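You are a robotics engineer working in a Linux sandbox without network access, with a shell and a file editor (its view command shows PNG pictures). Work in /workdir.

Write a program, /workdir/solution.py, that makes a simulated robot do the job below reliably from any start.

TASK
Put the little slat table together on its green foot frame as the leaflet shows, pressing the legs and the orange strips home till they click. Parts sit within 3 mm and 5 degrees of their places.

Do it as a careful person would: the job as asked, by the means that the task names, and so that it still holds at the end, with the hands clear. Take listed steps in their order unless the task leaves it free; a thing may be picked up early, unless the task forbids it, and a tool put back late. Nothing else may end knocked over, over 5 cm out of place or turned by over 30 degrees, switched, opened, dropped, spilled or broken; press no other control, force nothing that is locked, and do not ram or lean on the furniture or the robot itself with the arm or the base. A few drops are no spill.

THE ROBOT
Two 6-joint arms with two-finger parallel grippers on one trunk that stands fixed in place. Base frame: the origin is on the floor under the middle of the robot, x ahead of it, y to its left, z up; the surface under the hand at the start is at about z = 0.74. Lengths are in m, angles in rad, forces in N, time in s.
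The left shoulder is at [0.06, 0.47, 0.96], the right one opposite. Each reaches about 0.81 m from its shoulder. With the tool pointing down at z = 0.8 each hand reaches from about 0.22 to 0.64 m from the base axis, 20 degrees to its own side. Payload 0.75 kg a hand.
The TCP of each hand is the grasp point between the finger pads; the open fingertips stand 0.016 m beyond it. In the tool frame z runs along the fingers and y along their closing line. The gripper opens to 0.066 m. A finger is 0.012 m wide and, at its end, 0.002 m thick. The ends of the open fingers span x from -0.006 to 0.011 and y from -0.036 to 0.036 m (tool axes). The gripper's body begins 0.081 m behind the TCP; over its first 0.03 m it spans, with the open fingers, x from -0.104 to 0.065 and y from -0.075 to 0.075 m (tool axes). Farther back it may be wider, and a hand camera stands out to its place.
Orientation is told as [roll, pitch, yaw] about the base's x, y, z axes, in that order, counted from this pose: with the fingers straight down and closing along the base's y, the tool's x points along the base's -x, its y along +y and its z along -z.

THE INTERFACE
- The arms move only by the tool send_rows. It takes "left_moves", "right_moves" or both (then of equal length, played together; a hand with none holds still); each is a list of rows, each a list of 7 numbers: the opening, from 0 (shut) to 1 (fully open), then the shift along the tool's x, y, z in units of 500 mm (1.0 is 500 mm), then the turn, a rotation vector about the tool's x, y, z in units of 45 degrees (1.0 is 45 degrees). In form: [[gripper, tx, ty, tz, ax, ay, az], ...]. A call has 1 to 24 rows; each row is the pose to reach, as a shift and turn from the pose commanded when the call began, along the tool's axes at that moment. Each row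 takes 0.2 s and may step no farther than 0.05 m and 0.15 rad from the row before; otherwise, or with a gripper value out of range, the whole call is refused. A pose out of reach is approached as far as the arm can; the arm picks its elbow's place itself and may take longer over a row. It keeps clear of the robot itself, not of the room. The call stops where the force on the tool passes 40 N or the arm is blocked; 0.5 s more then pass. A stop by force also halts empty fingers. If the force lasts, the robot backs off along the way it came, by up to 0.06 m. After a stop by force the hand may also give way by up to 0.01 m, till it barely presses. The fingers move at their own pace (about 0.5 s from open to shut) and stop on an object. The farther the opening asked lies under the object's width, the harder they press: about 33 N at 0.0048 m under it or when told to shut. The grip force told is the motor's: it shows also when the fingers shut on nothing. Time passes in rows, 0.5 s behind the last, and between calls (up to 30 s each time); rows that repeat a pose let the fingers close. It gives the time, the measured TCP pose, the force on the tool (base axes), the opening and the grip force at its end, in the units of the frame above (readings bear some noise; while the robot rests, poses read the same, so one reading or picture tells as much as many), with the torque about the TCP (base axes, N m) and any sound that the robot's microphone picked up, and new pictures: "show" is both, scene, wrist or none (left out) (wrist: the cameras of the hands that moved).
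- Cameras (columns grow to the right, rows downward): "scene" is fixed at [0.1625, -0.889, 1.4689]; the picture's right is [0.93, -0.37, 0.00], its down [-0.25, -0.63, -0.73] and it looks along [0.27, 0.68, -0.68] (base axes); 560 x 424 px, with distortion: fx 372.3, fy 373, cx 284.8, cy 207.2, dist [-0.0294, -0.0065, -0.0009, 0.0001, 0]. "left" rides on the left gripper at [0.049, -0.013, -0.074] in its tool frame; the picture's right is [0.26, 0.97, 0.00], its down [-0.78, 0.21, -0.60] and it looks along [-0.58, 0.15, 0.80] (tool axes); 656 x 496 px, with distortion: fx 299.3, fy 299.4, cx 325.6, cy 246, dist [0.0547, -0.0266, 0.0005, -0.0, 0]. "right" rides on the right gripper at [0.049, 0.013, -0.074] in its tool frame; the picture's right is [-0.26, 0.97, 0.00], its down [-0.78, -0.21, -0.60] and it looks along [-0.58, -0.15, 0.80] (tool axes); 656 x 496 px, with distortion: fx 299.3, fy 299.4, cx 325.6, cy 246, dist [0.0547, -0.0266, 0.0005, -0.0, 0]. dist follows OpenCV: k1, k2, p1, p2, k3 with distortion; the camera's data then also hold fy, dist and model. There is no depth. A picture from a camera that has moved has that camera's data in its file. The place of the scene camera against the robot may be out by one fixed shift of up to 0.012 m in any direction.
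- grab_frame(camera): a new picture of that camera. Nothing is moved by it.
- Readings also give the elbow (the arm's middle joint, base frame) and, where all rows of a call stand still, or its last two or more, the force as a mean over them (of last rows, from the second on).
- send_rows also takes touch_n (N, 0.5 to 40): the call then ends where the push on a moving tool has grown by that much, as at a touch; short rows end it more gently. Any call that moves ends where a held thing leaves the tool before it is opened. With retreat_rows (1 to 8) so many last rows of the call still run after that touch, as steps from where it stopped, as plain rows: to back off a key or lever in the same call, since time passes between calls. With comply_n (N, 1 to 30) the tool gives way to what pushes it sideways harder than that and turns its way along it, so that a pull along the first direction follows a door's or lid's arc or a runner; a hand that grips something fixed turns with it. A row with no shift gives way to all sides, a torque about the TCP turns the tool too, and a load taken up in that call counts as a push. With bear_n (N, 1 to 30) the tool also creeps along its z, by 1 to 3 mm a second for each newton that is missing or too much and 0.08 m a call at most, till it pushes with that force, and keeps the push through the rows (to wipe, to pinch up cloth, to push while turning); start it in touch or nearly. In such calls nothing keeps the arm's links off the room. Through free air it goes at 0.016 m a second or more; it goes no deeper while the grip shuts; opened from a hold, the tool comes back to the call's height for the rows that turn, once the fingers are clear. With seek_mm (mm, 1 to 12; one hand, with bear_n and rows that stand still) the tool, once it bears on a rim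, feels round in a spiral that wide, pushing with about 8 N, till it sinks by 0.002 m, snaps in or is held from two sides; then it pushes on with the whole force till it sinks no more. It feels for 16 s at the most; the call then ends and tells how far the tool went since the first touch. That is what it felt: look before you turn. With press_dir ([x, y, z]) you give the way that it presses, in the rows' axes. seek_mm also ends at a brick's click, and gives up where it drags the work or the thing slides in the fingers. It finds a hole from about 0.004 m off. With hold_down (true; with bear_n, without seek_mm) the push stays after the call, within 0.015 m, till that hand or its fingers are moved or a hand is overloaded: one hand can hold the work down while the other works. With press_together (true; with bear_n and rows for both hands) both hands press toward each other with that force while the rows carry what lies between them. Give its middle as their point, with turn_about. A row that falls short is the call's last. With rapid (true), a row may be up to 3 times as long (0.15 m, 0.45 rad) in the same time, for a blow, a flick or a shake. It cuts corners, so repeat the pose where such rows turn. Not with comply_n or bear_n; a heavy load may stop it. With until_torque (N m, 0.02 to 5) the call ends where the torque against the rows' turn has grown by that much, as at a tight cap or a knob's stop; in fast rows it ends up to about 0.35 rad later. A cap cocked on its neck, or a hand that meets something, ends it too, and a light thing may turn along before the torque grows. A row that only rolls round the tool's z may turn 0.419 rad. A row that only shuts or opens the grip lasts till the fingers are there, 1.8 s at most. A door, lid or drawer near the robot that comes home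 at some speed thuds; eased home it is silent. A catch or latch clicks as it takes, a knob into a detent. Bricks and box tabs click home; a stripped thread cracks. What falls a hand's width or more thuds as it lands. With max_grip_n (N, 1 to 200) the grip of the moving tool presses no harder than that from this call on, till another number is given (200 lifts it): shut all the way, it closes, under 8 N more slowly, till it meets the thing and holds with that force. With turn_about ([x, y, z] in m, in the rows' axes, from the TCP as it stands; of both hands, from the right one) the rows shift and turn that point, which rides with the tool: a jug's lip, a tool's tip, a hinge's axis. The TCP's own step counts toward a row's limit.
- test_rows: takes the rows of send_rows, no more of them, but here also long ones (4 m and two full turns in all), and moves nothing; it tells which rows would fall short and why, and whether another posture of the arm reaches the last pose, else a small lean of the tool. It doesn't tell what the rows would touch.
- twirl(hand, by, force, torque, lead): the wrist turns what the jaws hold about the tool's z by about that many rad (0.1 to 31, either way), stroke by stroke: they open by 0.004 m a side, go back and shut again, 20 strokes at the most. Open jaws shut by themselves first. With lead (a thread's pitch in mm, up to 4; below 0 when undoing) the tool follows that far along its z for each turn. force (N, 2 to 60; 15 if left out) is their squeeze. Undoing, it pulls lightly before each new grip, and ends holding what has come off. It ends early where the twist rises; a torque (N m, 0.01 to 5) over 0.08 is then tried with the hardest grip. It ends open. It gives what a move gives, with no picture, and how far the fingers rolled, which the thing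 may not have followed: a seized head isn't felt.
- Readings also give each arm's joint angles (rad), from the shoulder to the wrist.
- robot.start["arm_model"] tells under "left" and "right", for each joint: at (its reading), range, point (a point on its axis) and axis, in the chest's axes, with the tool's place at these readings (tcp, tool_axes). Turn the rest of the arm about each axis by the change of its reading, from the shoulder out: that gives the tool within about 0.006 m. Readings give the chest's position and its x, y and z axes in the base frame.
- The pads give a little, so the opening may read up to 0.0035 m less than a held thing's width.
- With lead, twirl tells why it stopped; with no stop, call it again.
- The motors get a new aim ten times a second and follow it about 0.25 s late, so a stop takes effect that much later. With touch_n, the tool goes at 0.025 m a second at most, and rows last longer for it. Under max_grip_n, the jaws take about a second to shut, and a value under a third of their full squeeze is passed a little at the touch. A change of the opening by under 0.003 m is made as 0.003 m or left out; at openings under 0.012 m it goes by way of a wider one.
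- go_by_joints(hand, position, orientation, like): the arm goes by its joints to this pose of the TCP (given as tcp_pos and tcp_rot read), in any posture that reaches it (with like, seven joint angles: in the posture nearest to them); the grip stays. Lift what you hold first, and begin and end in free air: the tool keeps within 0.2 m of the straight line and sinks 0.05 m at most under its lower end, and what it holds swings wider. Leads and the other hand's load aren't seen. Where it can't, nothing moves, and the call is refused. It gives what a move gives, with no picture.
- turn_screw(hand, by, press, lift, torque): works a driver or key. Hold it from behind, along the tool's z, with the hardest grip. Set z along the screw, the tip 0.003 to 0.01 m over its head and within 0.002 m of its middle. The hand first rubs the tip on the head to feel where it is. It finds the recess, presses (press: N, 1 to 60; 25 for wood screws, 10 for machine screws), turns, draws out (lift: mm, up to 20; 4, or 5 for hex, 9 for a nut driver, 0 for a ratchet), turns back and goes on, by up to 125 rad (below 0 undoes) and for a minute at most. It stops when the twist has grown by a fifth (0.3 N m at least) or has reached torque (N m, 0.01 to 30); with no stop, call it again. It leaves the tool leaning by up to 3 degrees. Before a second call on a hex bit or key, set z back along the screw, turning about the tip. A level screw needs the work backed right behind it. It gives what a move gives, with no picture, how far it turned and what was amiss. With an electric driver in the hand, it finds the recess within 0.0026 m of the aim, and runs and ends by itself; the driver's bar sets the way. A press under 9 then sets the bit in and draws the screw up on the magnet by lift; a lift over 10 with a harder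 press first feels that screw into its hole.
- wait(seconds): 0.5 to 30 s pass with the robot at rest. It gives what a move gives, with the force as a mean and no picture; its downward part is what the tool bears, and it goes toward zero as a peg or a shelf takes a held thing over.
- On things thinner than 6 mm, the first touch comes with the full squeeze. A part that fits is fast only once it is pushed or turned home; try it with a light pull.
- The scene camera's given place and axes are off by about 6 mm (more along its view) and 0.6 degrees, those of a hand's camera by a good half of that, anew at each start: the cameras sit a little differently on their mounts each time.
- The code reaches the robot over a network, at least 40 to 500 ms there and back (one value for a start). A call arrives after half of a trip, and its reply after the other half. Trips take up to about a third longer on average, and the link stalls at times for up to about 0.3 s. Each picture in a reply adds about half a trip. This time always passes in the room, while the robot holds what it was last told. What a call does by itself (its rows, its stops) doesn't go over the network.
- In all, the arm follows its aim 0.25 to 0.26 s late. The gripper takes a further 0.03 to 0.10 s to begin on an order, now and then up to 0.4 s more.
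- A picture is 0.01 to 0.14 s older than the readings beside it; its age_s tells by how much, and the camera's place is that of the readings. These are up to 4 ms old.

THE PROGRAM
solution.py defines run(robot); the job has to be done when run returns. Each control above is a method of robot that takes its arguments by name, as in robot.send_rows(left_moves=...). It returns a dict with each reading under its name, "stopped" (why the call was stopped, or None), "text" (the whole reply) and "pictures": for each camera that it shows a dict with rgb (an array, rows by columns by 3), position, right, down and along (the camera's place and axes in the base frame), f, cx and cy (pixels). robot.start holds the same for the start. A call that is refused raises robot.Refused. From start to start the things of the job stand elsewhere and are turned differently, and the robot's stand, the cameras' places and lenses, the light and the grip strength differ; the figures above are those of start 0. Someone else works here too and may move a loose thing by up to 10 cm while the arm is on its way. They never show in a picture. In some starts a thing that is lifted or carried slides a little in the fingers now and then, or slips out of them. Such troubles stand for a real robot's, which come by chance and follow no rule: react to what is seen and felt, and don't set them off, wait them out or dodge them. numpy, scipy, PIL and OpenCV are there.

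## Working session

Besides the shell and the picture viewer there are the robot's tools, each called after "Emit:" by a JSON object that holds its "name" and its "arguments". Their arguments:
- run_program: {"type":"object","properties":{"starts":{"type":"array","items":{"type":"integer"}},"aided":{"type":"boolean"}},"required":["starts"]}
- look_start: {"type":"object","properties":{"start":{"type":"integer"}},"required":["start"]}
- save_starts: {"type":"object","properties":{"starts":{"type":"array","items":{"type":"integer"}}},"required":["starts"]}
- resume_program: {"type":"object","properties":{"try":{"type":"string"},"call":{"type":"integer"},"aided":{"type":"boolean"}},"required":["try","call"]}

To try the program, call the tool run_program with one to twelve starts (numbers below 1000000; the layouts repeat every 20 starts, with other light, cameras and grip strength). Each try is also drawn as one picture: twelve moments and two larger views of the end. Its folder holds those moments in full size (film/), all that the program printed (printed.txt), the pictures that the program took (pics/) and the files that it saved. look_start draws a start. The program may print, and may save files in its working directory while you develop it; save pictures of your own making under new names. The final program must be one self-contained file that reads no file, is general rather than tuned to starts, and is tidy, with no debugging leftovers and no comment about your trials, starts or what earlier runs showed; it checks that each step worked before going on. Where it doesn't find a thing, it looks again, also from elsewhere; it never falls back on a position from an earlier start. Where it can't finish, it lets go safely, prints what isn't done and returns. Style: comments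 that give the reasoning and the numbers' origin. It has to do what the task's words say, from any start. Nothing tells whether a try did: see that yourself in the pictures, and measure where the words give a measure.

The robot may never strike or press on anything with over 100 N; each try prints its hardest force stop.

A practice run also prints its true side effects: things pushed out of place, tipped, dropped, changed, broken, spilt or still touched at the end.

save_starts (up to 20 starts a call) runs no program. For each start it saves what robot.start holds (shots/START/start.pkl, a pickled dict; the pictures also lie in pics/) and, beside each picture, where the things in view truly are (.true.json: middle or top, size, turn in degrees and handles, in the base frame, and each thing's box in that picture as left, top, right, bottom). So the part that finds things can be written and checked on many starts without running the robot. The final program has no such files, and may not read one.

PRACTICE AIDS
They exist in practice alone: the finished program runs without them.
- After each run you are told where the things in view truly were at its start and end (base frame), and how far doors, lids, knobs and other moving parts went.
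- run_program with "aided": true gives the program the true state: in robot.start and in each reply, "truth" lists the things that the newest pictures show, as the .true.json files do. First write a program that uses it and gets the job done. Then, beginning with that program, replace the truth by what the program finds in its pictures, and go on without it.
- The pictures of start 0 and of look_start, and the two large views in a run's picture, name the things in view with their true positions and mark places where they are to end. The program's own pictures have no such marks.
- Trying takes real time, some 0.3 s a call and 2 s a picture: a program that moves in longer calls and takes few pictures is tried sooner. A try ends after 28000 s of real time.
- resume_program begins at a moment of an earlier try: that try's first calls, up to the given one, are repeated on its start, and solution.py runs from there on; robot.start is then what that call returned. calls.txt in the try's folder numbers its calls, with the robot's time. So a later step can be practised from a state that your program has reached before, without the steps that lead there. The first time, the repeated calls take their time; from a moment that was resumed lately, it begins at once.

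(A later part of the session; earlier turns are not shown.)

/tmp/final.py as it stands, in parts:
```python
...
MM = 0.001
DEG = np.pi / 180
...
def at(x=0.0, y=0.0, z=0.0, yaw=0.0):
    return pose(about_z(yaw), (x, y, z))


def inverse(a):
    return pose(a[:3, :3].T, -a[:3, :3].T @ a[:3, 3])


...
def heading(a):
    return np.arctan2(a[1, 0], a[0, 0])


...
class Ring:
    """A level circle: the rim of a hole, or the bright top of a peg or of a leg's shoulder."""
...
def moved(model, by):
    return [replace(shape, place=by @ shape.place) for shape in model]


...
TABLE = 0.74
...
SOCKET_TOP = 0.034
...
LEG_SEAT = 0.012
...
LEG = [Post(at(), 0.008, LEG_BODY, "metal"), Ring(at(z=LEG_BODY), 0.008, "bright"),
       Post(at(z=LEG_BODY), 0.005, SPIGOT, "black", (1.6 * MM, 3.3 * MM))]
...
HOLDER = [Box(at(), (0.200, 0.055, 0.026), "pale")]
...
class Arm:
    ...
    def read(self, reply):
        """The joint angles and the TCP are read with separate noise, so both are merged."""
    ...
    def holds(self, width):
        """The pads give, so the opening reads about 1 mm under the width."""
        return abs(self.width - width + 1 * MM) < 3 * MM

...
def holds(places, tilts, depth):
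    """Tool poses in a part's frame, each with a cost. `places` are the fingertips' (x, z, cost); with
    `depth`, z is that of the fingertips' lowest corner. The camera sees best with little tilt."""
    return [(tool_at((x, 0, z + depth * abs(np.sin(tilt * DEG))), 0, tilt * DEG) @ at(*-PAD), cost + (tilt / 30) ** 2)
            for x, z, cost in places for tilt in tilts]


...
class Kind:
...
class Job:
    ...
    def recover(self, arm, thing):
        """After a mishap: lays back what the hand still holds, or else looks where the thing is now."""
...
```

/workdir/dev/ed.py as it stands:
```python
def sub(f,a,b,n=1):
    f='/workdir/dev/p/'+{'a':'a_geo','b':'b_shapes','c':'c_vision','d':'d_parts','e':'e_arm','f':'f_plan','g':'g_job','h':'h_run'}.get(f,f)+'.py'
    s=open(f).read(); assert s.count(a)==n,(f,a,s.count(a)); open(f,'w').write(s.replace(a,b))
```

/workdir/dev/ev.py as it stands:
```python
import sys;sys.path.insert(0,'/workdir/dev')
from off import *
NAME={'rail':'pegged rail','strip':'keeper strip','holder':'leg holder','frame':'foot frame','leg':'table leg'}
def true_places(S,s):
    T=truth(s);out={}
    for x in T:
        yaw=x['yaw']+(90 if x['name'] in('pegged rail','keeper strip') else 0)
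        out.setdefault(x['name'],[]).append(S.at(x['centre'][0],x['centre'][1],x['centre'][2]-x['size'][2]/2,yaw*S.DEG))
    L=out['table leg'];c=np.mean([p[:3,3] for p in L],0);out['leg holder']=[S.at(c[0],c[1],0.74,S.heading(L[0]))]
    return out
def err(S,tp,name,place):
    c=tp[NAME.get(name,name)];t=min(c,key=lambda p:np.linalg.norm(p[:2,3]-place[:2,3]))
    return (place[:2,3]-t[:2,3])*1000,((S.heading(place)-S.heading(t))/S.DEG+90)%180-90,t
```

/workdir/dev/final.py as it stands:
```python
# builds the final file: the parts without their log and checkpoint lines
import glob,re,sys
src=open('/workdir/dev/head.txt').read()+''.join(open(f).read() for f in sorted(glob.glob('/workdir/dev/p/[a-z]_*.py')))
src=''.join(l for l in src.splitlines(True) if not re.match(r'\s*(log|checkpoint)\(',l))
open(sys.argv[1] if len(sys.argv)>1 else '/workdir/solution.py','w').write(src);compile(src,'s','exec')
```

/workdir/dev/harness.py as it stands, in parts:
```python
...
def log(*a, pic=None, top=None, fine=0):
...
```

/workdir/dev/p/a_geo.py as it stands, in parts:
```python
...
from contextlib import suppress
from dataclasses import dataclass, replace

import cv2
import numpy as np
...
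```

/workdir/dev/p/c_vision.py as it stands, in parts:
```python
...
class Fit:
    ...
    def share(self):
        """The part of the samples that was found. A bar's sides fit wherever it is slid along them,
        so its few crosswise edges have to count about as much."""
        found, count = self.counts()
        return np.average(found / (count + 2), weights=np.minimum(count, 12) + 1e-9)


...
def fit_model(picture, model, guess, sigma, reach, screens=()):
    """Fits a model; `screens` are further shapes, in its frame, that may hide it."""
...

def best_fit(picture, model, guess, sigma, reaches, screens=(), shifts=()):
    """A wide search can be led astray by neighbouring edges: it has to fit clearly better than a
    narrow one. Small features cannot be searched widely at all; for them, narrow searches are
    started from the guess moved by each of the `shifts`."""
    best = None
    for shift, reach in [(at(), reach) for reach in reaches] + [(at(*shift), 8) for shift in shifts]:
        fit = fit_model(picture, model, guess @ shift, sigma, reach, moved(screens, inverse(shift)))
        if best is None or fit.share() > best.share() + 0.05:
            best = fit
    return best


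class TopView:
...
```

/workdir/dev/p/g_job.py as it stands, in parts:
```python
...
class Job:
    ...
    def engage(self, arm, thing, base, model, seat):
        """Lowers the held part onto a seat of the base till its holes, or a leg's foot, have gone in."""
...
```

```bash
cd /workdir/dev; sed -n 1,260p p/g_job.py
```

```text
# ---------------------------------------------------------------- the job

WORK_X, WORK_Y = (0.13, 0.78), (-0.72, 0.68)  # what the arms can reach of the table
# What to search for. Of things alike in colour the larger come first, as a smaller one fits inside them.
KIT = ((RAILS, 2), (PALE_SLATS, 4), (LEG_HOLDER, 1), (STRIPS, 2), (DARK_SLATS, 2))
# How far off a thing may be before a fit (m and rad): at first sight, once it is known to lie
# level, when it was seen a moment ago, and between the fingers.
LOOSE = np.array([0.01] * 3 + [0.03] * 3)
LYING = np.array([4 * MM, 4 * MM, 1.2 * MM, 0.006, 0.006, 0.03])
JUST_SEEN = np.array([1.5 * MM, 1.5 * MM, 0.8 * MM, 0.004, 0.004, 0.007])
IN_HAND = np.array([2 * MM, 0.4 * MM, 1.2 * MM, 0.01, 0.03, 0.01])
# Where else to start a fit of a leg or a socket; each start catches what lies within 2.5 mm of it.
ROUND_ABOUT = [(x * MM, y * MM, 0) for x in (-4.5, 0, 4.5) for y in (-4.5, 0, 4.5) if x or y]
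SLID_ALONG = [(0, 0, z * MM) for z in range(-27, 10, 3) if z]


class Job:
    def __init__(self, robot):
        self.right, self.left = Arm(robot, "right"), Arm(robot, "left")
        self.arms = (self.right, self.left)
        self.at_work = list(self.arms)  # the arms that are not parked
        self.frame = Thing(FOOT)
        self.things = []  # what still lies about
        self.built = []   # (kind, seat) of what has been put on the frame
        self.sightings = []
        self.ground = None

    def of_kind(self, kind):
        return [thing for thing in self.things if thing.kind is kind]

    def assembly(self):
        """The foot frame and what stands on it, in its frame."""
        return FRAME + [shape for kind, seat in self.built for shape in moved(kind.model, seat)]

    def model_of(self, thing):
        return self.assembly() if thing is self.frame else thing.kind.model

    def obstacles(self, but):
        """For the hand, the growing table is a solid block as soon as it has overhanging parts."""
        if but is self.frame:
            return others(self.things, [])
        table = FINISHED if any(kind is not LEGS for kind, _ in self.built) else self.assembly()
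        return others(self.things, [but]) + moved(table, self.frame.place)

    def clear_for(self, working=None):
        """Only one arm works at a time; the other waits in front of its shoulder."""
        for arm in self.at_work:
            if arm is not working:
                arm.travel(tool_at((0.30, 0.45 * arm.sign, 1.02)))
        self.at_work = [working] if working else []

    # -- getting to know the arms and the table

    def view(self, arm, point, turn=0, tilt=0):
        """A picture of the point from well above, if the arm can take one."""
        for lean, distance in itertools.product((0, 10, 20, -10, 30, -20, 40), (0.31, 0.36, 0.42)):
            goal = arm.viewpoint(point, arm.bearing(point) + turn * DEG, (tilt + lean) * DEG, distance, 16 * DEG)
            if arm.spare(goal) > 0.05 and goal[2, 3] > CRUISE - 0.02:
                self.clear_for(arm)
                arm.travel(goal)
                return [arm.picture()]
        return []

    def sight(self, picture, thing, guess, reach):
        """Fits the thing, free in all six directions. Returns the sighting if it is a clear one."""
        model = self.model_of(thing)
        guess = inverse(picture.arm.camera(picture)) @ guess
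        if picture.shows(carry(guess, rim(model))).mean() < 0.5:
            return []
        fit = fit_model(picture, model, guess, LOOSE * reach / 12, reach)
        return [(picture.arm, picture, fit, thing)] if min(fit.found.mean(), fit.share()) > 0.45 and fit.found.sum() > 40 else []

    def sight_frame(self, picture):
        """Looks for the frame in the whole picture, and improves the calibration with it."""
        top = TopView([picture], WORK_X, (-0.4, 0.4), TABLE + 0.012)
        guess = at(z=TABLE) @ top.find(FRAME, green, 4 * DEG)[1]
        if self.frame.place is not None and guess[:3, 0] @ self.frame.place[:3, 0] < 0:
            guess = guess @ at(yaw=np.pi)
        sighting = self.sight(picture, self.frame, guess, 20)
        if sighting:
            self.frame.place = guess if self.frame.place is None else self.frame.place
            self.sightings += sighting
            calibrate(self.arms, self.sightings)
        return bool(sighting)

    def survey(self, arm):
        """Pictures of the arm's side of the table from 0.4 m above, then of the frame with the wrist
        in three different postures, which show how the joints' readings are off."""
        self.clear_for(arm)
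        pictures = []
        for x, y, yaw, tilt in ((0.28, 0.46, -15, -10), (0.50, 0.40, 0, 5), (0.40, 0.24, 0, 0), (0.28, 0.18, -15, -10)):
            arm.travel(tool_at((x, y * arm.sign, 1.05), yaw * DEG * arm.sign, tilt * DEG))
            pictures.append(arm.picture())
        arm.find_eye(pictures)
        any(map(self.sight_frame, pictures[::-1]))
        for x, y in itertools.product((0.45, 0.33, 0.57), (0.05, -0.08, 0.18)):
            if self.frame.place is None:
                pictures += self.view(arm, (x, y, TABLE))
                self.sight_frame(pictures[-1])
        if self.frame.place is None:
            raise Trouble("the foot frame is nowhere to be seen")
        for turn, tilt in ((-50, 0), (0, 25), (50, 0)):
            for picture in self.view(arm, self.frame.place[:3, 3], turn, tilt):
                pictures.append(picture)
                self.sight_frame(picture)
        return pictures

    def search(self, top, pictures, thing):
        """Tries the likeliest places for the thing till its model fits a picture there."""
        kind = thing.kind
        for _ in range(3):
            score, place = top.find(kind.model, kind.cue)
            if score < 0.3:  # a real part scores 0.5 to 0.9, a drawing on the leaflet about 0.2
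                break
            top.strike_out(place, kind.model)
            place = at(z=kind.level) @ place
            sightings = [found for picture in pictures for found in self.sight(picture, thing, place, 12)]
            log("search", kind.name, round(score, 2), place[:2, 3] * 1000, round(heading(place) / DEG), len(sightings))
            if sightings:
                thing.place = place
                return sightings
        return []

    def find_kit(self, pictures):
        """Searches the pictures for the loose parts. Tells whether all are found."""
        top = TopView(pictures, WORK_X, WORK_Y, TABLE + 0.016)
        log("top", top=top)
        top.strike_out(self.frame.place, FRAME)
        things = [Thing(kind) for kind, count in KIT for _ in range(count)]
        sightings = [sighting for thing in things for sighting in self.search(top, pictures, thing)]
        calibrate(self.arms, self.sightings + sightings)
        log("errors", [arm.errors * 1000 for arm in self.arms])
        self.things = [thing for thing in things if thing.place is not None]
        return len(self.things) == len(things)

    def get_bearings(self):
        self.clear_for()
        pictures = self.survey(self.right) + self.survey(self.left)
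        for xs, ys in (((0.30, 0.48), (0.15, 0.40)), ((0.22, 0.39, 0.58), (0.05, 0.30, 0.55)), ((), ())):
            if self.find_kit(pictures):
                break
            for arm, x, y in itertools.product(self.arms[::-1], xs, ys):
                pictures += self.view(arm, (x, y * arm.sign, TABLE))
        else:
            raise Trouble("not all parts of the kit are to be seen")
        holder, = self.of_kind(LEG_HOLDER)
        self.things += [Thing(LEGS, holder.place @ at(x, 0, LEGS.level - TABLE)) for x in HOLDER_HOLES]
        self.ground = Ground([self.frame, *self.things])
        self.sightings = []
        checkpoint(self)

    def find_again(self, arm, thing):
        """Searches round the place where the thing was last known to be."""
        middle, pictures = at(*thing.place[:2, 3], TABLE, arm.bearing(thing.place[:3, 3])), []
        wanted = self.of_kind(LEG_HOLDER)[0] if thing.kind is LEGS else thing
        before = wanted.place
        for ahead, aside in ((0, 0), (-0.1, 0), (0.1, 0), (0, 0.15), (0, -0.15), (-0.2, 0), (0.2, 0)):
            point = carry(middle, (ahead, aside, 0))
            pictures += self.view(arm, point) or self.view(self.arms[arm is self.right], point)
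            top = TopView(pictures, WORK_X, WORK_Y, wanted.kind.level + 0.012)
            log("top", top=top)
            for other in (self.frame, *self.things):
                if other is not wanted and other.kind is not LEGS:
                    top.strike_out(other.place, other.kind.model)
            sightings = self.search(top, pictures, wanted)
            if sightings:
                _, picture, fit, _ = max(sightings, key=lambda sighting: sighting[2].found.sum())
                place = picture.arm.camera(picture) @ fit.pose
                log("again", wanted.kind.name, untwist(place) * 1000, pic=(picture, fit))
                if np.hypot(*place[2, :2]) < 0.05:  # it lies level, on its rest or on the table
                    level = min((TABLE, wanted.kind.level), key=lambda z: abs(z - place[2, 3]))
                    place = at(*place[:2, 3], level, heading(place))
                wanted.place = place @ at(yaw=np.pi * (place[:3, 0] @ before[:3, 0] < 0))
                for leg in self.of_kind(LEGS) if thing.kind is LEGS else ():
                    leg.place = wanted.place @ inverse(before) @ leg.place
                return
        raise Trouble(f"the {thing.kind.name} is nowhere to be seen")

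    # -- taking a part and laying it down

    def look_at(self, arm, thing, reaches, sigma):
        """Brings the thing's place up to date; it has to be about where it was."""
        picture = arm.picture()
        camera = arm.camera(picture)
        near = [other for other in self.things if other is not thing and np.linalg.norm(gap(other.place, thing.place)[:2]) < 0.12]
        fit = best_fit(picture, thing.kind.model, inverse(camera) @ thing.place, sigma, reaches,
                       moved(others(near, []), inverse(thing.place)), ROUND_ABOUT if thing.kind is LEGS else ())
        log("look", thing.kind.name, len(fit.found), np.r_[fit.share(), fit.shares()] * 100, untwist(inverse(thing.place) @ camera @ fit.pose) * 1000, pic=(picture, fit))
        if fit.share() < 0.35 or (thing.kind.span and fit.shares()[:2].min() < 0.15):
            raise Trouble(f"the {thing.kind.name} is not where it was")
        thing.place = camera @ fit.pose

    def take(self, arm, thing, hold, turn):
        """Picks the thing up."""
        def goal(above):
            return at(z=above) @ thing.place @ hold

        kind, thing.place = thing.kind, thing.place @ at(yaw=turn)
        body = kind.model[0]
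        # With the fingertips this much higher, they pass over the thing.
        clear = (body.size[2] if isinstance(body, Box) else body.height) - carry(hold, PAD)[2] + 0.012
        self.clear_for(arm)
        arm.opening = kind.width + 2 * MARGIN
        arm.travel(goal(max(clear + 0.01, 0.05)))
        self.look_at(arm, thing, (8, 24), LYING)
        arm.glide(goal(clear))
        self.look_at(arm, thing, (4, 12), 1.5 * JUST_SEEN)
        arm.settle(goal(clear), ROUGHLY)
        arm.glide(goal(3 * MM), pace=0.012)
        self.look_at(arm, thing, (4, 12), 1.5 * JUST_SEEN)
        arm.settle(goal(0), CLOSELY)
        arm.grip(0)
        log("gripped", round(arm.width * 1000, 1), arm.miss(goal(0)) * 1000)
        if not arm.holds(kind.width):
            raise Trouble(f"the fingers did not close on the {kind.name}")
        # The pads centre a part and turn it square to them; it keeps its place and pitch along them.
        held = inverse(arm.tool()) @ thing.place
        thing.held = pose(about_y(np.arctan2(held[0, 2], held[2, 2])), held[:3, 3] * [1, 0, 1])
        # Straight up, except that a part under the platform's edge is first drawn out.
        start = arm.tool()
        overlap = max(0, PLATFORM_EDGE + 0.015 - rim(thing.shapes())[:, 0].min()) if kind is not LEGS else 0
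        arm.glide(at(z=0.03) @ start, pace=0.012)
        if overlap:
            arm.glide(at(overlap, 0, 0.04) @ start)

    def release(self, arm, thing, rise):
        """Opens a little, so as not to push the neighbours, and rises."""
        arm.grip(thing.kind.width + (2 * MARGIN if thing.kind in (FOOT, LEGS) else 4 * MM))
        thing.held = None
        arm.glide(at(z=rise) @ arm.tool())

    def lay_down(self, arm, thing, place):
        def goal(above):
            return at(z=above) @ place @ inverse(thing.held)

        if thing.kind is LEGS:
            # A leg stands only in the holder, whose holes are as narrow as a socket.
            holder, = self.of_kind(LEG_HOLDER)
            local, top = inverse(holder.place) @ place, HOLDER[0].size[2]
            taken = [(inverse(holder.place) @ leg.place)[0, 3] for leg in self.of_kind(LEGS) if leg is not thing]
            x = min(HOLDER_HOLES, key=lambda x: abs(x - local[0, 3]) + sum(abs(x - other) < 0.02 for other in taken))
            self.engage(arm, thing, holder, [*HOLDER, Ring(at(x, 0, top), 0.0087, "hole")], at(x, 0, top - LEGS.entry, heading(local)))
            place = holder.place @ at(x, 0, LEGS.level - TABLE, heading(local))
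        else:
            arm.travel(goal(0.03), thing.held)
            self.look_in_hand(arm.picture(), thing, (4, 12, 32))
            arm.glide(goal(0.01))
            arm.settle(at(z=0.006) @ place, ROUGHLY, thing.held)
        arm.glide(goal(-1 * MM), pace=0.005, free=False)
        log("laid", arm.miss(place, thing.held) * 1000)
        lies = arm.tool() @ thing.held
        thing.place = at(*lies[:2, 3], place[2, 3], heading(lies))
        self.release(arm, thing, 0.03)

    def choose_hold(self, things, place, on_top=False):
        """The best way to carry one of the things to the place: arm, thing, hold, and the part's turn
        at either end. On top of the table nothing stands in the hand's way."""
        best = (DETOUR if on_top else np.inf, None)
        for arm, thing in itertools.product(self.arms, things):
            kind, around = thing.kind, self.obstacles(thing)
```

```bash
cd /workdir/dev; sed -n 261,500p p/g_job.py; cat p/h_run.py; cat harness.py xa.py
```

```text
            picking = hold_costs(arm, kind, thing.place, around if thing.place[2, 3] < TABLE + RAIL_SEAT - 0.01 else [])
            placing = hold_costs(arm, kind, place, [] if on_top else around)
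            costs = carry_costs(kind, picking, placing) + (arm not in self.at_work) / 2
            k = costs.argmin()
            way = (arm, thing, kind.holds[k][0], kind.turns[picking[k].argmin()], kind.turns[placing[k].argmin()])
            best = min(best, (costs[k], way), key=lambda choice: choice[0])
        log("HOLD", things[0].kind.name, round(best[0], 1), *((best[1][0].side, untwist(best[1][2] @ inverse(pose(FINGERS_DOWN)))[[0, 4]] * 1000) if best[1] else ()))
        return best[1]

    def recover(self, arm, thing):
        """After a mishap: lays back what the hand still holds, or else looks where the thing is now."""
        if thing.held is not None and arm.holds(thing.kind.width):
            with suppress(Trouble):
                self.lay_down(arm, thing, thing.place)
                return
        if thing.held is not None and thing.kind is not LEGS:
            thing.place = at(*(arm.tool() @ thing.held)[:2, 3], TABLE, heading(thing.place))
        self.release(arm, thing, 0.03)
        arm.opening = OPENING
        self.find_again(arm, thing)

    def shift(self, thing, choose_place):
        """Lays a thing elsewhere on the table."""
        for attempts_left in range(3, -1, -1):
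            place = choose_place()
            way = self.choose_hold([thing], place)
            if way is None:
                raise Trouble(f"the {thing.kind.name} cannot be moved")
            arm, _, hold, turn, turn_there = way
            try:
                self.take(arm, thing, hold, turn)
                self.lay_down(arm, thing, place @ at(yaw=turn_there))
                return
            except Trouble as trouble:
                log("TROUBLE", trouble)
                self.recover(arm, thing)
                if not attempts_left:
                    raise

    def lay_aside(self, thing, site):
        if thing.kind is LEGS:
            raise Trouble("the legs cannot be brought within reach")
        seats = site @ np.array(dict(STEPS)[thing.kind])
        later = others(self.things, [thing]) + moved(FINISHED, site)
        self.shift(thing, lambda: choose_spot(self.arms, thing, seats, self.obstacles(thing), later, self.ground))

    def make_room(self):
        """Moves the foot frame to where both arms can work on it."""
        site, in_way = choose_site(self.arms, self.frame, self.things, self.ground)
        log("SITE", self.frame.place[:2, 3] * 1000, heading(self.frame.place) / DEG, site[:2, 3] * 1000, heading(site) / DEG, [t.kind.name for t in in_way])
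        for thing in in_way:
            self.lay_aside(thing, site)
        if not np.allclose(site, self.frame.place):
            self.shift(self.frame, lambda: site)
        checkpoint(self)

    # -- putting a part on the frame

    def look_in_hand(self, picture, thing, reaches):
        """A part may have slid along the pads or pivoted between them."""
        arm, kind = picture.arm, thing.kind
        pivot = at(*carry(inverse(thing.held), PAD - [0, 0, 3 * MM]))
        fit = best_fit(picture, moved(kind.model, inverse(pivot)), inverse(arm.eye) @ thing.held @ pivot, IN_HAND, reaches,
                       shifts=SLID_ALONG if kind is LEGS else ())
        held = arm.eye @ fit.pose @ inverse(pivot)
        log("in hand", kind.name, len(fit.found), np.r_[fit.share(), fit.shares()] * 100, untwist(inverse(thing.held @ pivot) @ held @ pivot) * 1000, pic=(picture, fit))
        if not arm.holds(kind.width):
            raise Trouble(f"the {kind.name} is no longer in the hand")
        if fit.share() > 0.3:
            thing.held = held

    def look_at_base(self, picture, base, model, kind, place, reaches, sigma):
        """Brings up to date the place of what a part is put on. The part, at `place`, hides some of it."""
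        camera, before = picture.arm.camera(picture), base.place
        fit = best_fit(picture, model, inverse(camera) @ before, sigma, reaches,
                       moved(kind.model, inverse(before) @ place), ROUND_ABOUT if kind is LEGS else ())
        log("table", len(fit.found), np.r_[fit.share(), fit.shares()] * 100, untwist(inverse(before) @ camera @ fit.pose) * 1000, pic=(picture, fit))
        if fit.found.sum() < max(10, 0.25 * len(fit.found)):
            raise BaseLost(f"the {base.kind.name} is not where it was")
        base.place = camera @ fit.pose

    def engage(self, arm, thing, base, model, seat):
        """Lowers the held part onto a seat of the base till its holes, or a leg's foot, have gone in."""
        def goal(above, aside=0.0):
            return base.place @ seat @ at(0, aside, kind.entry + above)

        def tool(above, aside=0.0):
            return goal(above, aside) @ inverse(thing.held)

        def measure(reaches=(4, 12), sigma=JUST_SEEN):
            """Part and base are seen in one picture, so that the arm's errors drop out."""
            picture = arm.picture()
            self.look_in_hand(picture, thing, (3, 10, 32))
            self.look_at_base(picture, base, model, kind, arm.tool() @ thing.held, reaches, sigma)

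        kind = thing.kind
        fine = np.array([0.7 * MM, 0.6 * MM, 1.2 * MM, 0.012, 0.009, 0.03 if kind is LEGS else 0.005])
        base.place = at(*base.place[:2, 3], TABLE, heading(base.place))
        # A long part would hide its own seat, so the first look is taken from beside it.
        arm.travel(tool(0.022, 0 if kind is LEGS else 0.022 * np.sign(-seat[:3, 1] @ seat[:3, 3])), thing.held)
        measure((8, 24), LYING)
        for _ in range(4):
            arm.glide(tool(0.014), tool(0.006), pace=0.012)
            arm.settle(goal(4 * MM), 2 * fine, thing.held)
            measure()
            arm.settle(goal(3 * MM), fine, thing.held)
            log("hover", arm.miss(goal(0), thing.held) * 1000)
            for depths in (np.linspace(0, kind.depth, 4), [kind.depth] * 2):
                for depth in depths:
                    arm.nudge(goal(-depth), thing.held, fine, free=False)
                log("engaged", arm.miss(goal(0), thing.held) * 1000, arm.force)
                measure()
                holes = carry(inverse(goal(0)) @ arm.tool() @ thing.held, kind.holes) - kind.holes
                log("holes", holes.ravel() * 1000)
                # An end that has landed beside its hole stays at the height of entry. A strip sinks
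                # too little to tell by that, but the pegs' tips guide it in from 2 mm off.
                sunk, aside = -holes[:, 2].max(), np.abs(holes[:, :2]).max()
                if (sunk > 0.35 * kind.depth and aside < 3 * MM) or (kind is STRIPS and aside < 1.3 * MM):
                    return
        raise Trouble(f"the {kind.name} does not go onto its seat")

    def press_on(self, arm, point, forces):
        """Presses with the shut fingertips on top of something."""
        tilts = np.arange(0, 46, 5) * DEG
        tools = np.array([tool_at(point + TIP * np.sin(tilt) * AXES[2], arm.bearing(point), tilt) @ at(*-PAD) for tilt in tilts])
        costs = reach_costs(arm, tools) + (tilts / (30 * DEG)) ** 2
        if costs.min() == np.inf:
            raise Trouble("the place to press on is out of reach")
        tool = tools[costs.argmin()]
        arm.grip(0)
        arm.glide(at(z=0.03) @ tool, at(z=0.013) @ tool)
        arm.settle(at(z=0.010) @ tool, ROUGHLY)
        arm.glide(at(z=2 * MM) @ tool, pace=0.004, free=False)
        arm.press(PAD, forces)
        arm.glide(at(z=0.03) @ arm.tool())

    def drive_leg_home(self, arm, leg, seat):
        place = self.frame.place @ seat
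        arm.glide(at(z=5 * MM) @ place @ inverse(leg.held), at(z=1 * MM) @ place @ inverse(leg.held), pace=0.004, free=False)
        arm.press(leg.held[:3, 3], (5, 9, 13, 17))
        if not arm.snapped:
            # The leg slides in the grip at about 19 N. Held by its spigot, its shoulder takes the push.
            arm.grip(LEGS.width + 2 * MARGIN)
            tips = carry(arm.tool(), PAD)
            on_spigot = at(*carry(place, (0, 0, LEG_BODY + 6 * MM + TIP * np.hypot(*arm.tool()[:2, 2]))) - tips) @ arm.tool()
            arm.glide(on_spigot, pace=0.012)
            arm.settle(on_spigot, CLOSELY)
            arm.grip(0)
            log("spigot", round(arm.width * 1000, 1))
            for _ in range(2):
                if not arm.snapped:
                    arm.press(PAD, (12, 18, 22, 26, 30, 33))

    def sits(self, arm, thing, seat, proud=3 * MM):
        """Looks whether a part that has been let go lies on its seat, and no more than `proud` above it."""
        arm.grip(thing.kind.width + 0.02)
        picture = arm.picture()
        self.look_at_base(picture, self.frame, self.assembly(), thing.kind, thing.place, (4, 12), JUST_SEEN * 1.5)
        camera, kind, place = arm.camera(picture), thing.kind, self.frame.place @ seat
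        fit = best_fit(picture, kind.model, inverse(camera) @ place, [2 * MM, 2 * MM, 4 * MM, 0.03, 0.04, 0.02], (3, 8, 24),
                       moved(self.assembly(), inverse(seat)))
        thing.place = camera @ fit.pose
        off = carry(inverse(place) @ thing.place, kind.holes) - kind.holes
        log("sits", kind.name, len(fit.found), np.r_[fit.share(), fit.shares()] * 100, off.ravel() * 1000, pic=(picture, fit))
        return fit.share() > 0.4 and (np.abs(off) < [3 * MM, 3 * MM, proud]).all()

    def bring_home(self, arm, thing, seat):
        """Lets go of an engaged part and sees to it that it is right down."""
        if thing.kind is LEGS:
            with suppress(Trouble):  # however the push ends, the leg stands in its socket
                self.drive_leg_home(arm, thing, seat)
            self.release(arm, thing, 0.07)
            return arm.snapped
        self.release(arm, thing, 0.035)
        thing.place = self.frame.place @ seat
        height = thing.kind.model[0].size[2]
        if thing.kind is STRIPS:
            if not self.sits(arm, thing, seat, 8 * MM):
                return False
            for x in (0, -0.034, 0.034):
                if not arm.snapped:
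                    self.press_on(arm, carry(self.frame.place @ seat, (x, 0, height)), (5, 10, 14, 18, 22, 26, 30))
            return arm.snapped
        if self.sits(arm, thing, seat):
            return True
        # A part that sticks askew on its pegs is helped down at its higher end.
        looking_from = arm.tool()
        self.press_on(arm, max(carry(thing.place, [(x, 0, height) for x in (-0.034, 0.034)]), key=lambda point: point[2]), (3, 6))
        arm.glide(looking_from)
        return self.sits(arm, thing, seat)

    def mount(self, kind, seat):
        """Puts one part of this kind on its seat."""
        spare_parts = self.of_kind(kind)
        for _ in range(6):
            way = self.choose_hold(spare_parts, self.frame.place @ seat, on_top=kind is not LEGS)
            if way is None:
                self.lay_aside(spare_parts[0], self.frame.place)
                continue
            arm, thing, hold, turn, turn_there = way
            try:
                self.take(arm, thing, hold, turn)
                arm.snapped = False
                self.engage(arm, thing, self.frame, self.assembly(), seat @ at(yaw=turn_there))
                thing.place, spare_parts = self.frame.place @ seat @ at(yaw=turn_there), [thing]
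                if self.bring_home(arm, thing, seat @ at(yaw=turn_there)):
                    self.things.remove(thing)
                    self.built.append((kind, seat))
                    return
                log("TROUBLE not home")
            except Trouble as trouble:
                log("TROUBLE", trouble)
                self.recover(arm, thing)
                if isinstance(trouble, BaseLost):
                    self.find_again(arm, self.frame)
        raise Trouble(f"the {kind.name} could not be fitted")

    def build(self):
        for kind, seats in STEPS:
            # The far seats come first, so that the hand need not reach over the near ones.
            shoulder = (self.left if kind in (DARK_SLATS, PALE_SLATS) else self.right).shoulder
            for seat in sorted(seats, key=lambda seat: -np.linalg.norm((self.frame.place @ seat)[:3, 3] - shoulder)):
                if not any(seat is done for _, done in self.built):
                    self.mount(kind, seat)
                    checkpoint(self)

    def stand_down(self):
        for thing in (self.frame, *self.things):
            if thing.held is not None:
                with suppress(Trouble):
                    self.recover(self.at_work[0], thing)
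        with suppress(Trouble):
            self.clear_for()

    def not_done(self):
        counts = [(kind, len(seats) - sum(kind is done for done, _ in self.built)) for kind, seats in STEPS]
        return ", ".join(f"{count} x {kind.name}" for kind, count in counts if count)


def run(robot):
    job = Job(robot)
    try:
        job.get_bearings()
        job.make_room()
        job.build()
    except Exception as trouble:  # whatever went wrong, the hands are to end empty and clear
        print(f"Giving up: {trouble}. Not fitted: {job.not_done()}.")
        log("GAVE UP", traceback.format_exc()[-600:])
    job.stand_down()
# ---- development harness (not part of the final program)
import pickle, os, time, traceback
np.set_printoptions(precision=3, formatter={'float': lambda v: '%.1f' % v}, suppress=True, linewidth=200)
REC = []; NPIC = [0]; OUT = globals().get('OUT', '.'); QUIET = [False]
def _overlay(pic, fits, sc=1.5):
    im = cv2.resize(np.clip(pic.rgb[:, :, ::-1], 0, 255).astype(np.uint8), None, fx=sc, fy=sc, interpolation=cv2.INTER_CUBIC)
    cv2.drawContours(im, cv2.findContours(cv2.resize(pic.covered, None, fx=sc, fy=sc, interpolation=cv2.INTER_NEAREST), cv2.RETR_LIST, cv2.CHAIN_APPROX_NONE)[0], -1, (255, 200, 0), 1)
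    for f in fits:
        if f is None or len(f.points) == 0: continue
        for u, ok in zip(pic.project(carry(f.pose, f.points)), f.found):
            cv2.circle(im, tuple(np.round(((u + .5) * sc - .5) * 8).astype(int)), 9, (255, 0, 255) if ok else (0, 255, 255), -1, cv2.LINE_AA, 3)
    return im
def log(*a, pic=None, top=None, fine=0):
    if fine == 2:
        with open(OUT + '/drive.pkl', 'ab') as f: pickle.dump(a, f)
        return
    tag = ''
    if pic is not None or top is not None:
        NPIC[0] += 1; tag = f'[{NPIC[0]:03d}]'; os.makedirs(OUT + '/dbg', exist_ok=True)
        im = _overlay(pic[0], pic[1:]) if pic is not None else cv2.resize(np.clip(top.rgb[::-1, ::-1, ::-1], 0, 255).astype(np.uint8), None, fx=2, fy=2)
        cv2.imwrite(f'{OUT}/dbg/{NPIC[0]:03d}.jpg', im)
        if pic is not None:
            P = pic[0]
            with open(f'{OUT}/dbg/{NPIC[0]:03d}.pkl', 'wb') as f: pickle.dump(dict(what=a[:2], call=max(i for i, r in enumerate(REC) if r and r[0] == 'grab_frame'), covered=np.packbits(P.covered), camera=P.arm.camera(P), eye=P.arm.eye, width=P.width, poses=[x.pose for x in pic[1:]], args=[_plain(getattr(x, 'args', None)) for x in pic[1:]]), f)
    with open(OUT + '/log.txt', 'a') as f: print(f'#{len(REC)}', *a, tag, file=f)
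class Recorder:
    """Records all replies; the first ones may come from an earlier record."""
    def __init__(self, robot, earlier=None, upto=0):
        self.robot, self.earlier, self.upto = robot, earlier, upto
        self.start = earlier['start'] if earlier else robot.start
        self.Refused = getattr(robot, 'Refused', Exception)
    def __getattr__(self, name):
        def call(**kw):
            if self.earlier and len(REC) < self.upto:
                n, k, r = self.earlier['calls'][len(REC)]
                assert n == name, (len(REC), n, name)
            else:
                r = getattr(self.robot, name)(**kw)
            REC.append((name, kw, r))
            if r.get('stopped'): log('STOPPED', r['stopped'][:200])
            snd = [l for l in r['text'].split('\n') if 'sound' in l.lower() or 'heard' in l.lower()]
            if snd: log('SOUND', snd)
            return r
        return call
class _P(pickle.Pickler):
    def persistent_id(self, o):
        if isinstance(o, Recorder) or o is ROBOT[0]: return '@robot'
        for i, (_, seats) in enumerate(STEPS):
            for j, seat in enumerate(seats):
                if o is seat: return f'@seat {i} {j}'
        if isinstance(o, (type, Kind)) or callable(o):
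            for k, v in globals().items():
                if v is o and k not in ('np', 'cv2'): return k
class _U(pickle.Unpickler):
    def persistent_load(self, k): return ROBOT[0] if k == '@robot' else STEPS[int(k.split()[1])][1][int(k.split()[2])] if k.startswith('@seat') else globals()[k]
ROBOT = [0]
def checkpoint(job):
    os.makedirs(OUT + '/ck', exist_ok=True); log('CHECKPOINT')
    with open(f'{OUT}/ck/{len(REC)}.pkl', 'wb') as f: _P(f).dump(job)
def restore(run, call):
    """the job as it was at that call of an earlier try"""
    with open(f'/workdir/runs/{run}/ck/{call}.pkl', 'rb') as f: job = _U(f).load()
    REC.extend([None] * call); return job
def dev_run(robot, body):
    ROBOT[0] = rec = Recorder(robot); t = time.time()
    try: body(rec)
    except BaseException:
        log(traceback.format_exc()); print(traceback.format_exc()[-400:])
    log('END', round(time.time() - t))
    pickle.dump({'start': rec.start, 'calls': REC}, open('rec.pkl', 'wb'))
_fit_model = fit_model
def fit_model(picture, model, guess, sigma, reach, screens=()):
    fit = _fit_model(picture, model, guess, sigma, reach, screens); fit.args = (model, guess, sigma, reach, screens); return fit
def tr(arm, names, above=0.0):
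    T = arm.reply.get('truth') or []
    for x in (T if isinstance(T, list) else T.get('things', [])):
        if any(n in x['name'] for n in names) and x['centre'][2] > above: log('   truth', x['name'], np.array(x['centre']) * 1000, x.get('yaw'))
def _plain(a):
    if a is None: return None
    f = lambda m: [(type(s).__name__, s.__dict__) for s in m]
    return (f(a[0]), a[1], a[2], a[3], f(a[4]))
_run = run
def run(robot): dev_run(robot, _run)
```

```bash
cd /workdir/dev; cat t_multi.py; cat tr.sh; ls ../runs | tail -30
```

```text
import sys,time,re;sys.path.insert(0,'/workdir/dev')
from ev import *
S=load('/workdir/v/off'+sys.argv[1]);np.set_printoptions(precision=1,suppress=True)
def shapes(m): return [getattr(S,n)(**d) for n,d in m]
class A: pass
for run in sorted(os.path.basename(d) for p in sys.argv[2:] for d in glob.glob('/workdir/runs/'+p))[int(sys.argv[1])::2]:
    R=pickle.load(open(f'/workdir/runs/{run}/rec.pkl','rb'))['calls'];kind='';out=[]
    for l in open(f'/workdir/runs/{run}/log.txt'):
        w=l.split()
        if len(w)<3: continue
        if w[1]=='HOLD': kind=w[2]
        if kind=='leg' and w[1] in('in','table'):
            D=pickle.load(open(f'/workdir/runs/{run}/dbg/{w[-1][1:-1]}.pkl','rb'));r=R[D['call']][2]
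            pic=S.Picture(list(r['pictures'].values())[0]);pic.covered=np.unpackbits(D['covered']).reshape(pic.covered.shape)
            m,g,sg,_,sc=D['args'][0];m,sc=shapes(m),shapes(sc)
            a=S.best_fit(pic,m,g,sg,(3,10,32) if w[1]=='in' else (4,12),sc);b=S.best_fit(pic,m,g,sg,(3,10,32) if w[1]=='in' else (4,12),sc,S.SLID_ALONG if w[1]=='in' else S.ROUND_ABOUT)
            d=S.untwist(S.inverse(a.pose)@b.pose)[:3]*1000
            if np.abs(d).max()>1: out.append(f'{w[0]}{w[1][0]} {a.share()*100:.0f}>{b.share()*100:.0f} {d}')
    print(run[-3:],'; '.join(out[:7]),flush=True)
cd /workdir/runs; grep -E "TROUBLE|STOPPED|again|pop|spot|GAVE|thud" $1/log.txt | sed 's/; the commanded pose is now the measured one//; s/..._start//; s/.log.txt//; s/the [a-z]* arm stopped: stopped in//' | grep -v "STOPPED.*left the tool" | cut -c1-150
019_start118
019_start200
019_start204
019_start210
019_start213
020_start302
020_start303
020_start305
020_start306
020_start307
020_start308
020_start309
020_start311
020_start312
020_start314
020_start315
020_start316
021_start315
022_start307
022_start308
022_start309
022_start317
022_start318
022_start319
022_start320
022_start321
022_start324
022_start327
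022_start330
022_start333
```

```bash
cd /workdir/dev; (python t_multi.py 0 '022_*' > /tmp/m0.txt 2>&1 &) ; python t_multi.py 1 '022_*' > /tmp/m1.txt 2>&1; sleep 15; cat /tmp/m0.txt /tmp/m1.txt; bash tr.sh '022_*'
```

```text
307 
309 #152i 36>76 [ 0.1  0.  -8.5]; #154i 35>73 [-0.   0.  -8.6]; #162i 29>66 [ 0.2 -0.  -8.6]
318 #124t 55>65 [-1.  -2.8 -0.6]
320 
324 
330 #70i 57>71 [-0.   0.  -5.8]; #70t 66>71 [ 0.2 -1.   0.5]
308 #113t 46>57 [ 1.7 -3.6  0.1]; #115t 40>48 [ 1.5 -3.1 -0.2]; #127t 36>47 [ 0.7 -5.1 -0.2]; #148t 32>49 [ 1.2 -4.4 -0.3]; #161t 28>47 [ 0.5 -5.6 -0.1]; #164i 56>65 [-1.  -0.   6.2]; #164t 32>48 [ 0.7 -5.7 -0.2]
317 #140t 58>65 [ 0.1 -1.3  1.5]
319 #109t 67>73 [-0.6 -1.6  0.7]; #149t 62>69 [-0.3 -1.4  0.4]
321 #176t 56>65 [-0.5 -1.6  0.8]
327 
333 
307:#52 spot 324 0.6 [515.0 -550.0] 
308:#180 TROUBLE the leg does not go onto its seat 
308:#271 TROUBLE the foot frame is not where it was 
308:#295 again foot frame [365.0 10.5 739.3 2.8 -0.4 2794.2] [082]
309:#408 TROUBLE  row 1 (left hand): the held thing left the tool 
309:#414 again pale slat [327.5 453.5 752.8 2.4 4.6 -24.1] [112]
317:#198 TROUBLE  row 4 (right hand): the held thing left the tool 
317:#205 again rail [291.4 -204.0 740.6 -7.7 -4.2 2945.5] [046]
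318:#35 spot 87 9.7 [380.0 -505.0] 
320:#35 spot 217 0.7 [410.0 -385.0] 
320:#59 TROUBLE the foot frame is not where it was 
320:#65 again foot frame [430.1 -38.3 740.1 0.9 -5.4 202.9] [010]
320:#225 TROUBLE  row 4 (right hand): the held thing left the tool 
320:#231 again rail [447.6 -519.4 740.4 -3.8 -4.0 265.2] [055]
320:#279 TROUBLE  row 1 (right hand): the held thing left the tool 
320:#285 again rail [385.3 -306.9 741.1 0.2 -11.8 2800.8] [071]
321:#37 spot 99 0.8 [410.0 -280.0] 
324:#35 spot 31 0.3 [500.0 -505.0] 
327:#35 spot 321 0.6 [515.0 -550.0] 
```

```bash
cd /workdir/dev; python - <<'E'
from ed import sub
sub('c','''    """A wide search can be led astray by neighbouring edges: it has to fit clearly better than a
    narrow one. Small features cannot be searched widely at all; for them, narrow searches are
    started from the guess moved by each of the `shifts`."""
    best = None
    for shift, reach in [(at(), reach) for reach in reaches] + [(at(*shift), 8) for shift in shifts]:
        fit = fit_model(picture, model, guess @ shift, sigma, reach, moved(screens, inverse(shift)))
        if best is None or fit.share() > best.share() + 0.05:
            best = fit
    return best
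''','''    """A wide search can be led astray by neighbouring edges: it has to fit clearly better than a
    narrow one. Small features cannot be searched widely at all; if under half of their edges are
    found, narrow searches are started from the guess moved by each of the `shifts`."""
    def better(best, fit):
        return fit if fit.share() > best.share() + 0.05 else best

    best = reduce(better, (fit_model(picture, model, guess, sigma, reach, screens) for reach in reaches))
    for shift in (at(*shift) for shift in shifts if best.share() < 0.5):
        best = better(best, fit_model(picture, model, guess @ shift, sigma, 8, moved(screens, inverse(shift))))
    return best
''')
E
python - <<'E'
import re
s=open('/workdir/dev/p/c_vision.py').read()
i=s.index('def best_fit');print(s[i:i+1000])
E
```

```text
def best_fit(picture, model, guess, sigma, reaches, screens=(), shifts=()):
    """A wide search can be led astray by neighbouring edges: it has to fit clearly better than a
    narrow one. Small features cannot be searched widely at all; if under half of their edges are
    found, narrow searches are started from the guess moved by each of the `shifts`."""
    def better(best, fit):
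        return fit if fit.share() > best.share() + 0.05 else best

    best = reduce(better, (fit_model(picture, model, guess, sigma, reach, screens) for reach in reaches))
    for shift in (at(*shift) for shift in shifts if best.share() < 0.5):
        best = better(best, fit_model(picture, model, guess @ shift, sigma, 8, moved(screens, inverse(shift))))
    return best


class TopView:
    """Pictures laid onto a level plane, for finding things by their colour and footprint."""
    CELL = 3 * MM

    def __init__(self, pictures, x_range, y_range, z):
        self.xs, self.ys = np.arange(*x_range, self.CE
```

```bash
cd /workdir/dev; python - <<'E'
from ed import sub
sub('c','''    def better(best, fit):
        return fit if fit.share() > best.share() + 0.05 else best

    best = reduce(better, (fit_model(picture, model, guess, sigma, reach, screens) for reach in reaches))
    for shift in (at(*shift) for shift in shifts if best.share() < 0.5):
        best = better(best, fit_model(picture, model, guess @ shift, sigma, 8, moved(screens, inverse(shift))))
    return best
''','''    def fit_from(shift, reach):
        return fit_model(picture, model, guess @ shift, sigma, reach, moved(screens, inverse(shift)))

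    best = reduce(lambda old, new: new if new.share() > old.share() + 0.05 else old,
                  [fit_from(at(), reach) for reach in reaches])
    if best.share() < 0.5 and shifts:
        other = max((fit_from(at(*shift), 8) for shift in shifts), key=Fit.share)
        if other.share() > best.share() + 0.05:
            return other
    return best
''')
sub('a','from dataclasses import dataclass, replace\n','from dataclasses import dataclass, replace\nfrom functools import reduce\n')
E
cat /tmp/legz.py; grep -n "entry" p/*.py
```

```text
import pickle,sys,numpy as np,re
for d in sys.argv[1:]:
    R=pickle.load(open(d+'/rec.pkl','rb'))['calls'];kind='';out=[];first=False
    for l in open(d+'/log.txt'):
        w=l.split()
        if len(w)<3: continue
        if w[1]=='HOLD': kind=w[2];first=True
        if w[1]=='holes' and kind=='leg':
            n=int(w[0][1:])-1;A=np.array(re.findall(r'\[([-\d\. ]+)\]',l)[0].split(),float)
            T=R[n][2]['truth'];m=max(i for i in range(n) if R[i][0]=='send_rows');T=T or R[m][2]['truth'];p=np.array(R[m][2].get('right_tcp_pos') or R[m][2].get('left_tcp_pos'))
            L=min((x for x in T if x['name']=='table leg'),key=lambda x:np.linalg.norm(np.array(x['centre'])-p),default=None)
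            if L: out.append(('|' if first else '')+'%.1f/%.0f'%(A[2],(L['foot_top_z'][0]-0.774)*1000))
            first=False
    print(d[-3:],' '.join(out))
p/f_plan.py:33:    entry: float = 0.0  # how far above its seat it can first touch
p/g_job.py:242:            self.engage(arm, thing, holder, [*HOLDER, Ring(at(x, 0, top), 0.0087, "hole")], at(x, 0, top - LEGS.entry, heading(local)))
p/g_job.py:345:            return base.place @ seat @ at(0, aside, kind.entry + above)
p/g_job.py:375:                # An end that has landed beside its hole stays at the height of entry. A strip sinks
```

```bash
cd /workdir/dev; (python t_multi.py 0 '022_*' > /tmp/m0.txt 2>&1 &) ; python t_multi.py 1 '022_*' > /tmp/m1.txt 2>&1; sleep 10; cat /tmp/m0.txt /tmp/m1.txt; python /tmp/legz.py '022_*' 2>&1 | head -60
```

```text
307 
309 #152i 36>76 [ 0.1  0.  -8.5]; #154i 35>73 [-0.   0.  -8.6]; #162i 29>66 [ 0.2 -0.  -8.6]
318 
320 
324 
330 
308 #113t 46>57 [ 1.7 -3.6  0.1]; #115t 40>48 [ 1.5 -3.1 -0.2]; #127t 36>47 [ 0.7 -5.1 -0.2]; #148t 32>49 [ 1.2 -4.4 -0.3]; #161t 28>47 [ 0.5 -5.6 -0.1]; #164t 32>48 [ 0.7 -5.7 -0.2]; #168t 37>51 [ 0.6 -5.6  0. ]
317 
319 
321 
327 
333 
Traceback (most recent call last):
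  File "/tmp/legz.py", line 3, in <module>
    R=pickle.load(open(d+'/rec.pkl','rb'))['calls'];kind='';out=[];first=False
                  ~~~~^^^^^^^^^^^^^^^^^^^
FileNotFoundError: [Errno 2] No such file or directory: '022_*/rec.pkl'
```

```bash
cd /workdir/runs; python /tmp/legz.py 022_* 2>&1 | head -60
```

```text
307 |-7.9/-9 |-8.0/-9 |-8.1/-9 |-7.1/-8
308 |-9.9/-11 |2.9/0 2.1/0 2.4/0 2.2/0 2.0/0 2.2/-1 2.5/0 1.9/-1 -8.7/-19 |2.9/0 3.3/0 2.5/0 2.7/0 2.6/0 3.0/0 -8.9/-18 |-11.7/-14 |-8.8/-10 |-7.0/-9
309 |-5.3/-7 |-5.6/-7 |-6.9/-17 |-6.8/-9
317 |-9.0/-11 |-7.5/-9 |-8.5/-10 |-8.2/-9
318 |-6.8/-8 |-8.6/-10 |-8.0/-9 |-7.2/-9
319 |-7.2/-8 |-0.7/-2 -9.4/-10 |-8.5/-10 |-9.4/-11
320 |-6.4/-8 |-6.7/-8 |-6.4/-8 |-8.7/-9
321 |-11.0/-12 |-10.4/-12 |-6.2/-8 |-8.1/-10
324 |-8.2/-9 |-5.5/-7 |-7.6/-8 |-7.3/-8
327 |-7.7/-9 |-7.1/-8 |-6.6/-8 |-5.5/-6
330 |-4.4/-6 |-7.7/-11 |-8.2/-10 |-11.1/-13
333 |-8.6/-10 |-6.9/-8 |-5.8/-8 |-6.8/-8
```

```bash
cd /workdir/dev; python - <<'E'
from ed import sub
sub('f','''LEGS = Kind("leg", LEG, None, TABLE + 0.006, 0.016, holds([(0, 0.048, 0), (0, 0.058, 0.4)], range(0, 41, 5), 0), SOCKET_TOP - LEG_SEAT, 8 * MM, 0, tuple(np.arange(0, 360, 15) * DEG))
''','''# A leg's shiny foot is not seen but reckoned from its top, so it is expected to touch 1.5 mm early.
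LEGS = Kind("leg", LEG, None, TABLE + 0.006, 0.016, holds([(0, 0.048, 0), (0, 0.058, 0.4)], range(0, 41, 5), 0),
            SOCKET_TOP - LEG_SEAT + 1.5 * MM, 8 * MM, 0, tuple(np.arange(0, 360, 15) * DEG))
''')
sub('g','''            self.engage(arm, thing, holder, [*HOLDER, Ring(at(x, 0, top), 0.0087, "hole")], at(x, 0, top - LEGS.entry, heading(local)))
''','''            self.engage(arm, thing, holder, [*HOLDER, Ring(at(x, 0, top), 0.0087, "hole")],
                        at(x, 0, top - SOCKET_TOP + LEG_SEAT, heading(local)))
''')
E
grep -n "TROUBLE" p/*.py
```

```text
p/g_job.py:296:                log("TROUBLE", trouble)
p/g_job.py:471:                log("TROUBLE not home")
p/g_job.py:473:                log("TROUBLE", trouble)
```

```bash
cd /workdir/dev; cat > head.txt <<'E'
"""Puts the slat table together on its green foot frame, in the leaflet's order: four legs pressed into
the sockets, two rails on the legs, six slats on the rails' pegs (the dark ones outermost), and two
orange strips pressed onto the pegs.

The parts fit to about a millimetre, while the arms' readings are off by degrees and their joints stick.
So everything rests on the hands' cameras:

1. Each arm looks at the foot frame in several postures, which shows how its readings are off. The
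   same pictures, laid onto the table's plane, show where the loose parts lie.
2. The foot frame is moved to where both arms can reach all its seats.
3. Part by part: look, grip, carry, then measure the part and its seat in one picture, lower it, and
   look again whether it has gone in. Legs and strips are pressed till their snap is heard; rails and
   slats are checked by sight once they are let go.

A part that slips or has been moved is searched for and taken again.
"""

E
python - <<'E'
from ed import sub
sub('g','''                log("TROUBLE", trouble)
                self.recover(arm, thing)
                if not attempts_left:''','''                log("TROUBLE", trouble)
                print(f"Moving the {thing.kind.name}: {trouble}.")
                self.recover(arm, thing)
                if not attempts_left:''')
sub('g','''                log("TROUBLE not home")
            except Trouble as trouble:
                log("TROUBLE", trouble)
''','''                log("TROUBLE not home")
                print(f"Fitting a {kind.name}: it is not right down on its seat.")
            except Trouble as trouble:
                log("TROUBLE", trouble)
                print(f"Fitting a {kind.name}: {trouble}.")
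''')
E
python final.py /tmp/fin.py; wc /tmp/fin.py; python -m pyflakes /tmp/fin.py 2>&1 | head; awk 'length>120' /tmp/fin.py | wc -l;  awk 'length>130 {print NR": "length}' /tmp/fin.py | wc -l; grep -n -B3 "^# -----" /tmp/fin.py | cut -c1-100; tail -20 /tmp/fin.py
```

```text
 1605 10584 81953 /tmp/fin.py
python3.13: No module named pyflakes
24
6
39-    """What a part is to be put on is not where it was."""
40-
41-
42:# ---------------------------------------------------------------- poses (4 x 4 matrices)
--
95-    return np.clip((value - low) / (high - low), 0, 1)
96-
97-
98:# ---------------------------------------------------------------- shapes
--
242-    return np.min([shape.distance(carry(inverse(shape.place), points)).min(-1) for shape in soli
243-
244-
245:# ---------------------------------------------------------------- pictures
--
500-    return [Box(at(z=-2 - box.place[2, 3]) @ levelled(box.place), (*box.size[:2], 4.0)) for box 
501-
502-
503:# ---------------------------------------------------------------- the kit
--
537-    return [Box(at(), (0.240, 0.030, SLAT_BODY), cue)] + [Ring(at(x, 0, SLAT_BODY), 0.0038, "hol
538-
539-
540:# ---------------------------------------------------------------- the arms
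--
887-        trust = 1 / (1 + (off / 3) ** 2)  # a sighting over three standard deviations off counts
888-
889-
890:# ---------------------------------------------------------------- holds and places
--
1114-    if best[1] is None:
1115-        raise Trouble(f"the {kind.name} cannot be brought within reach")
1116-    return best[1]
1117:# ---------------------------------------------------------------- the job
            if thing.held is not None:
                with suppress(Trouble):
                    self.recover(self.at_work[0], thing)
        with suppress(Trouble):
            self.clear_for()

    def not_done(self):
        counts = [(kind, len(seats) - sum(kind is done for done, _ in self.built)) for kind, seats in STEPS]
        return ", ".join(f"{count} x {kind.name}" for kind, count in counts if count)


def run(robot):
    job = Job(robot)
    try:
        job.get_bearings()
        job.make_room()
        job.build()
    except Exception as trouble:  # whatever went wrong, the hands are to end empty and clear
        print(f"Giving up: {trouble}. Not fitted: {job.not_done()}.")
    job.stand_down()
```

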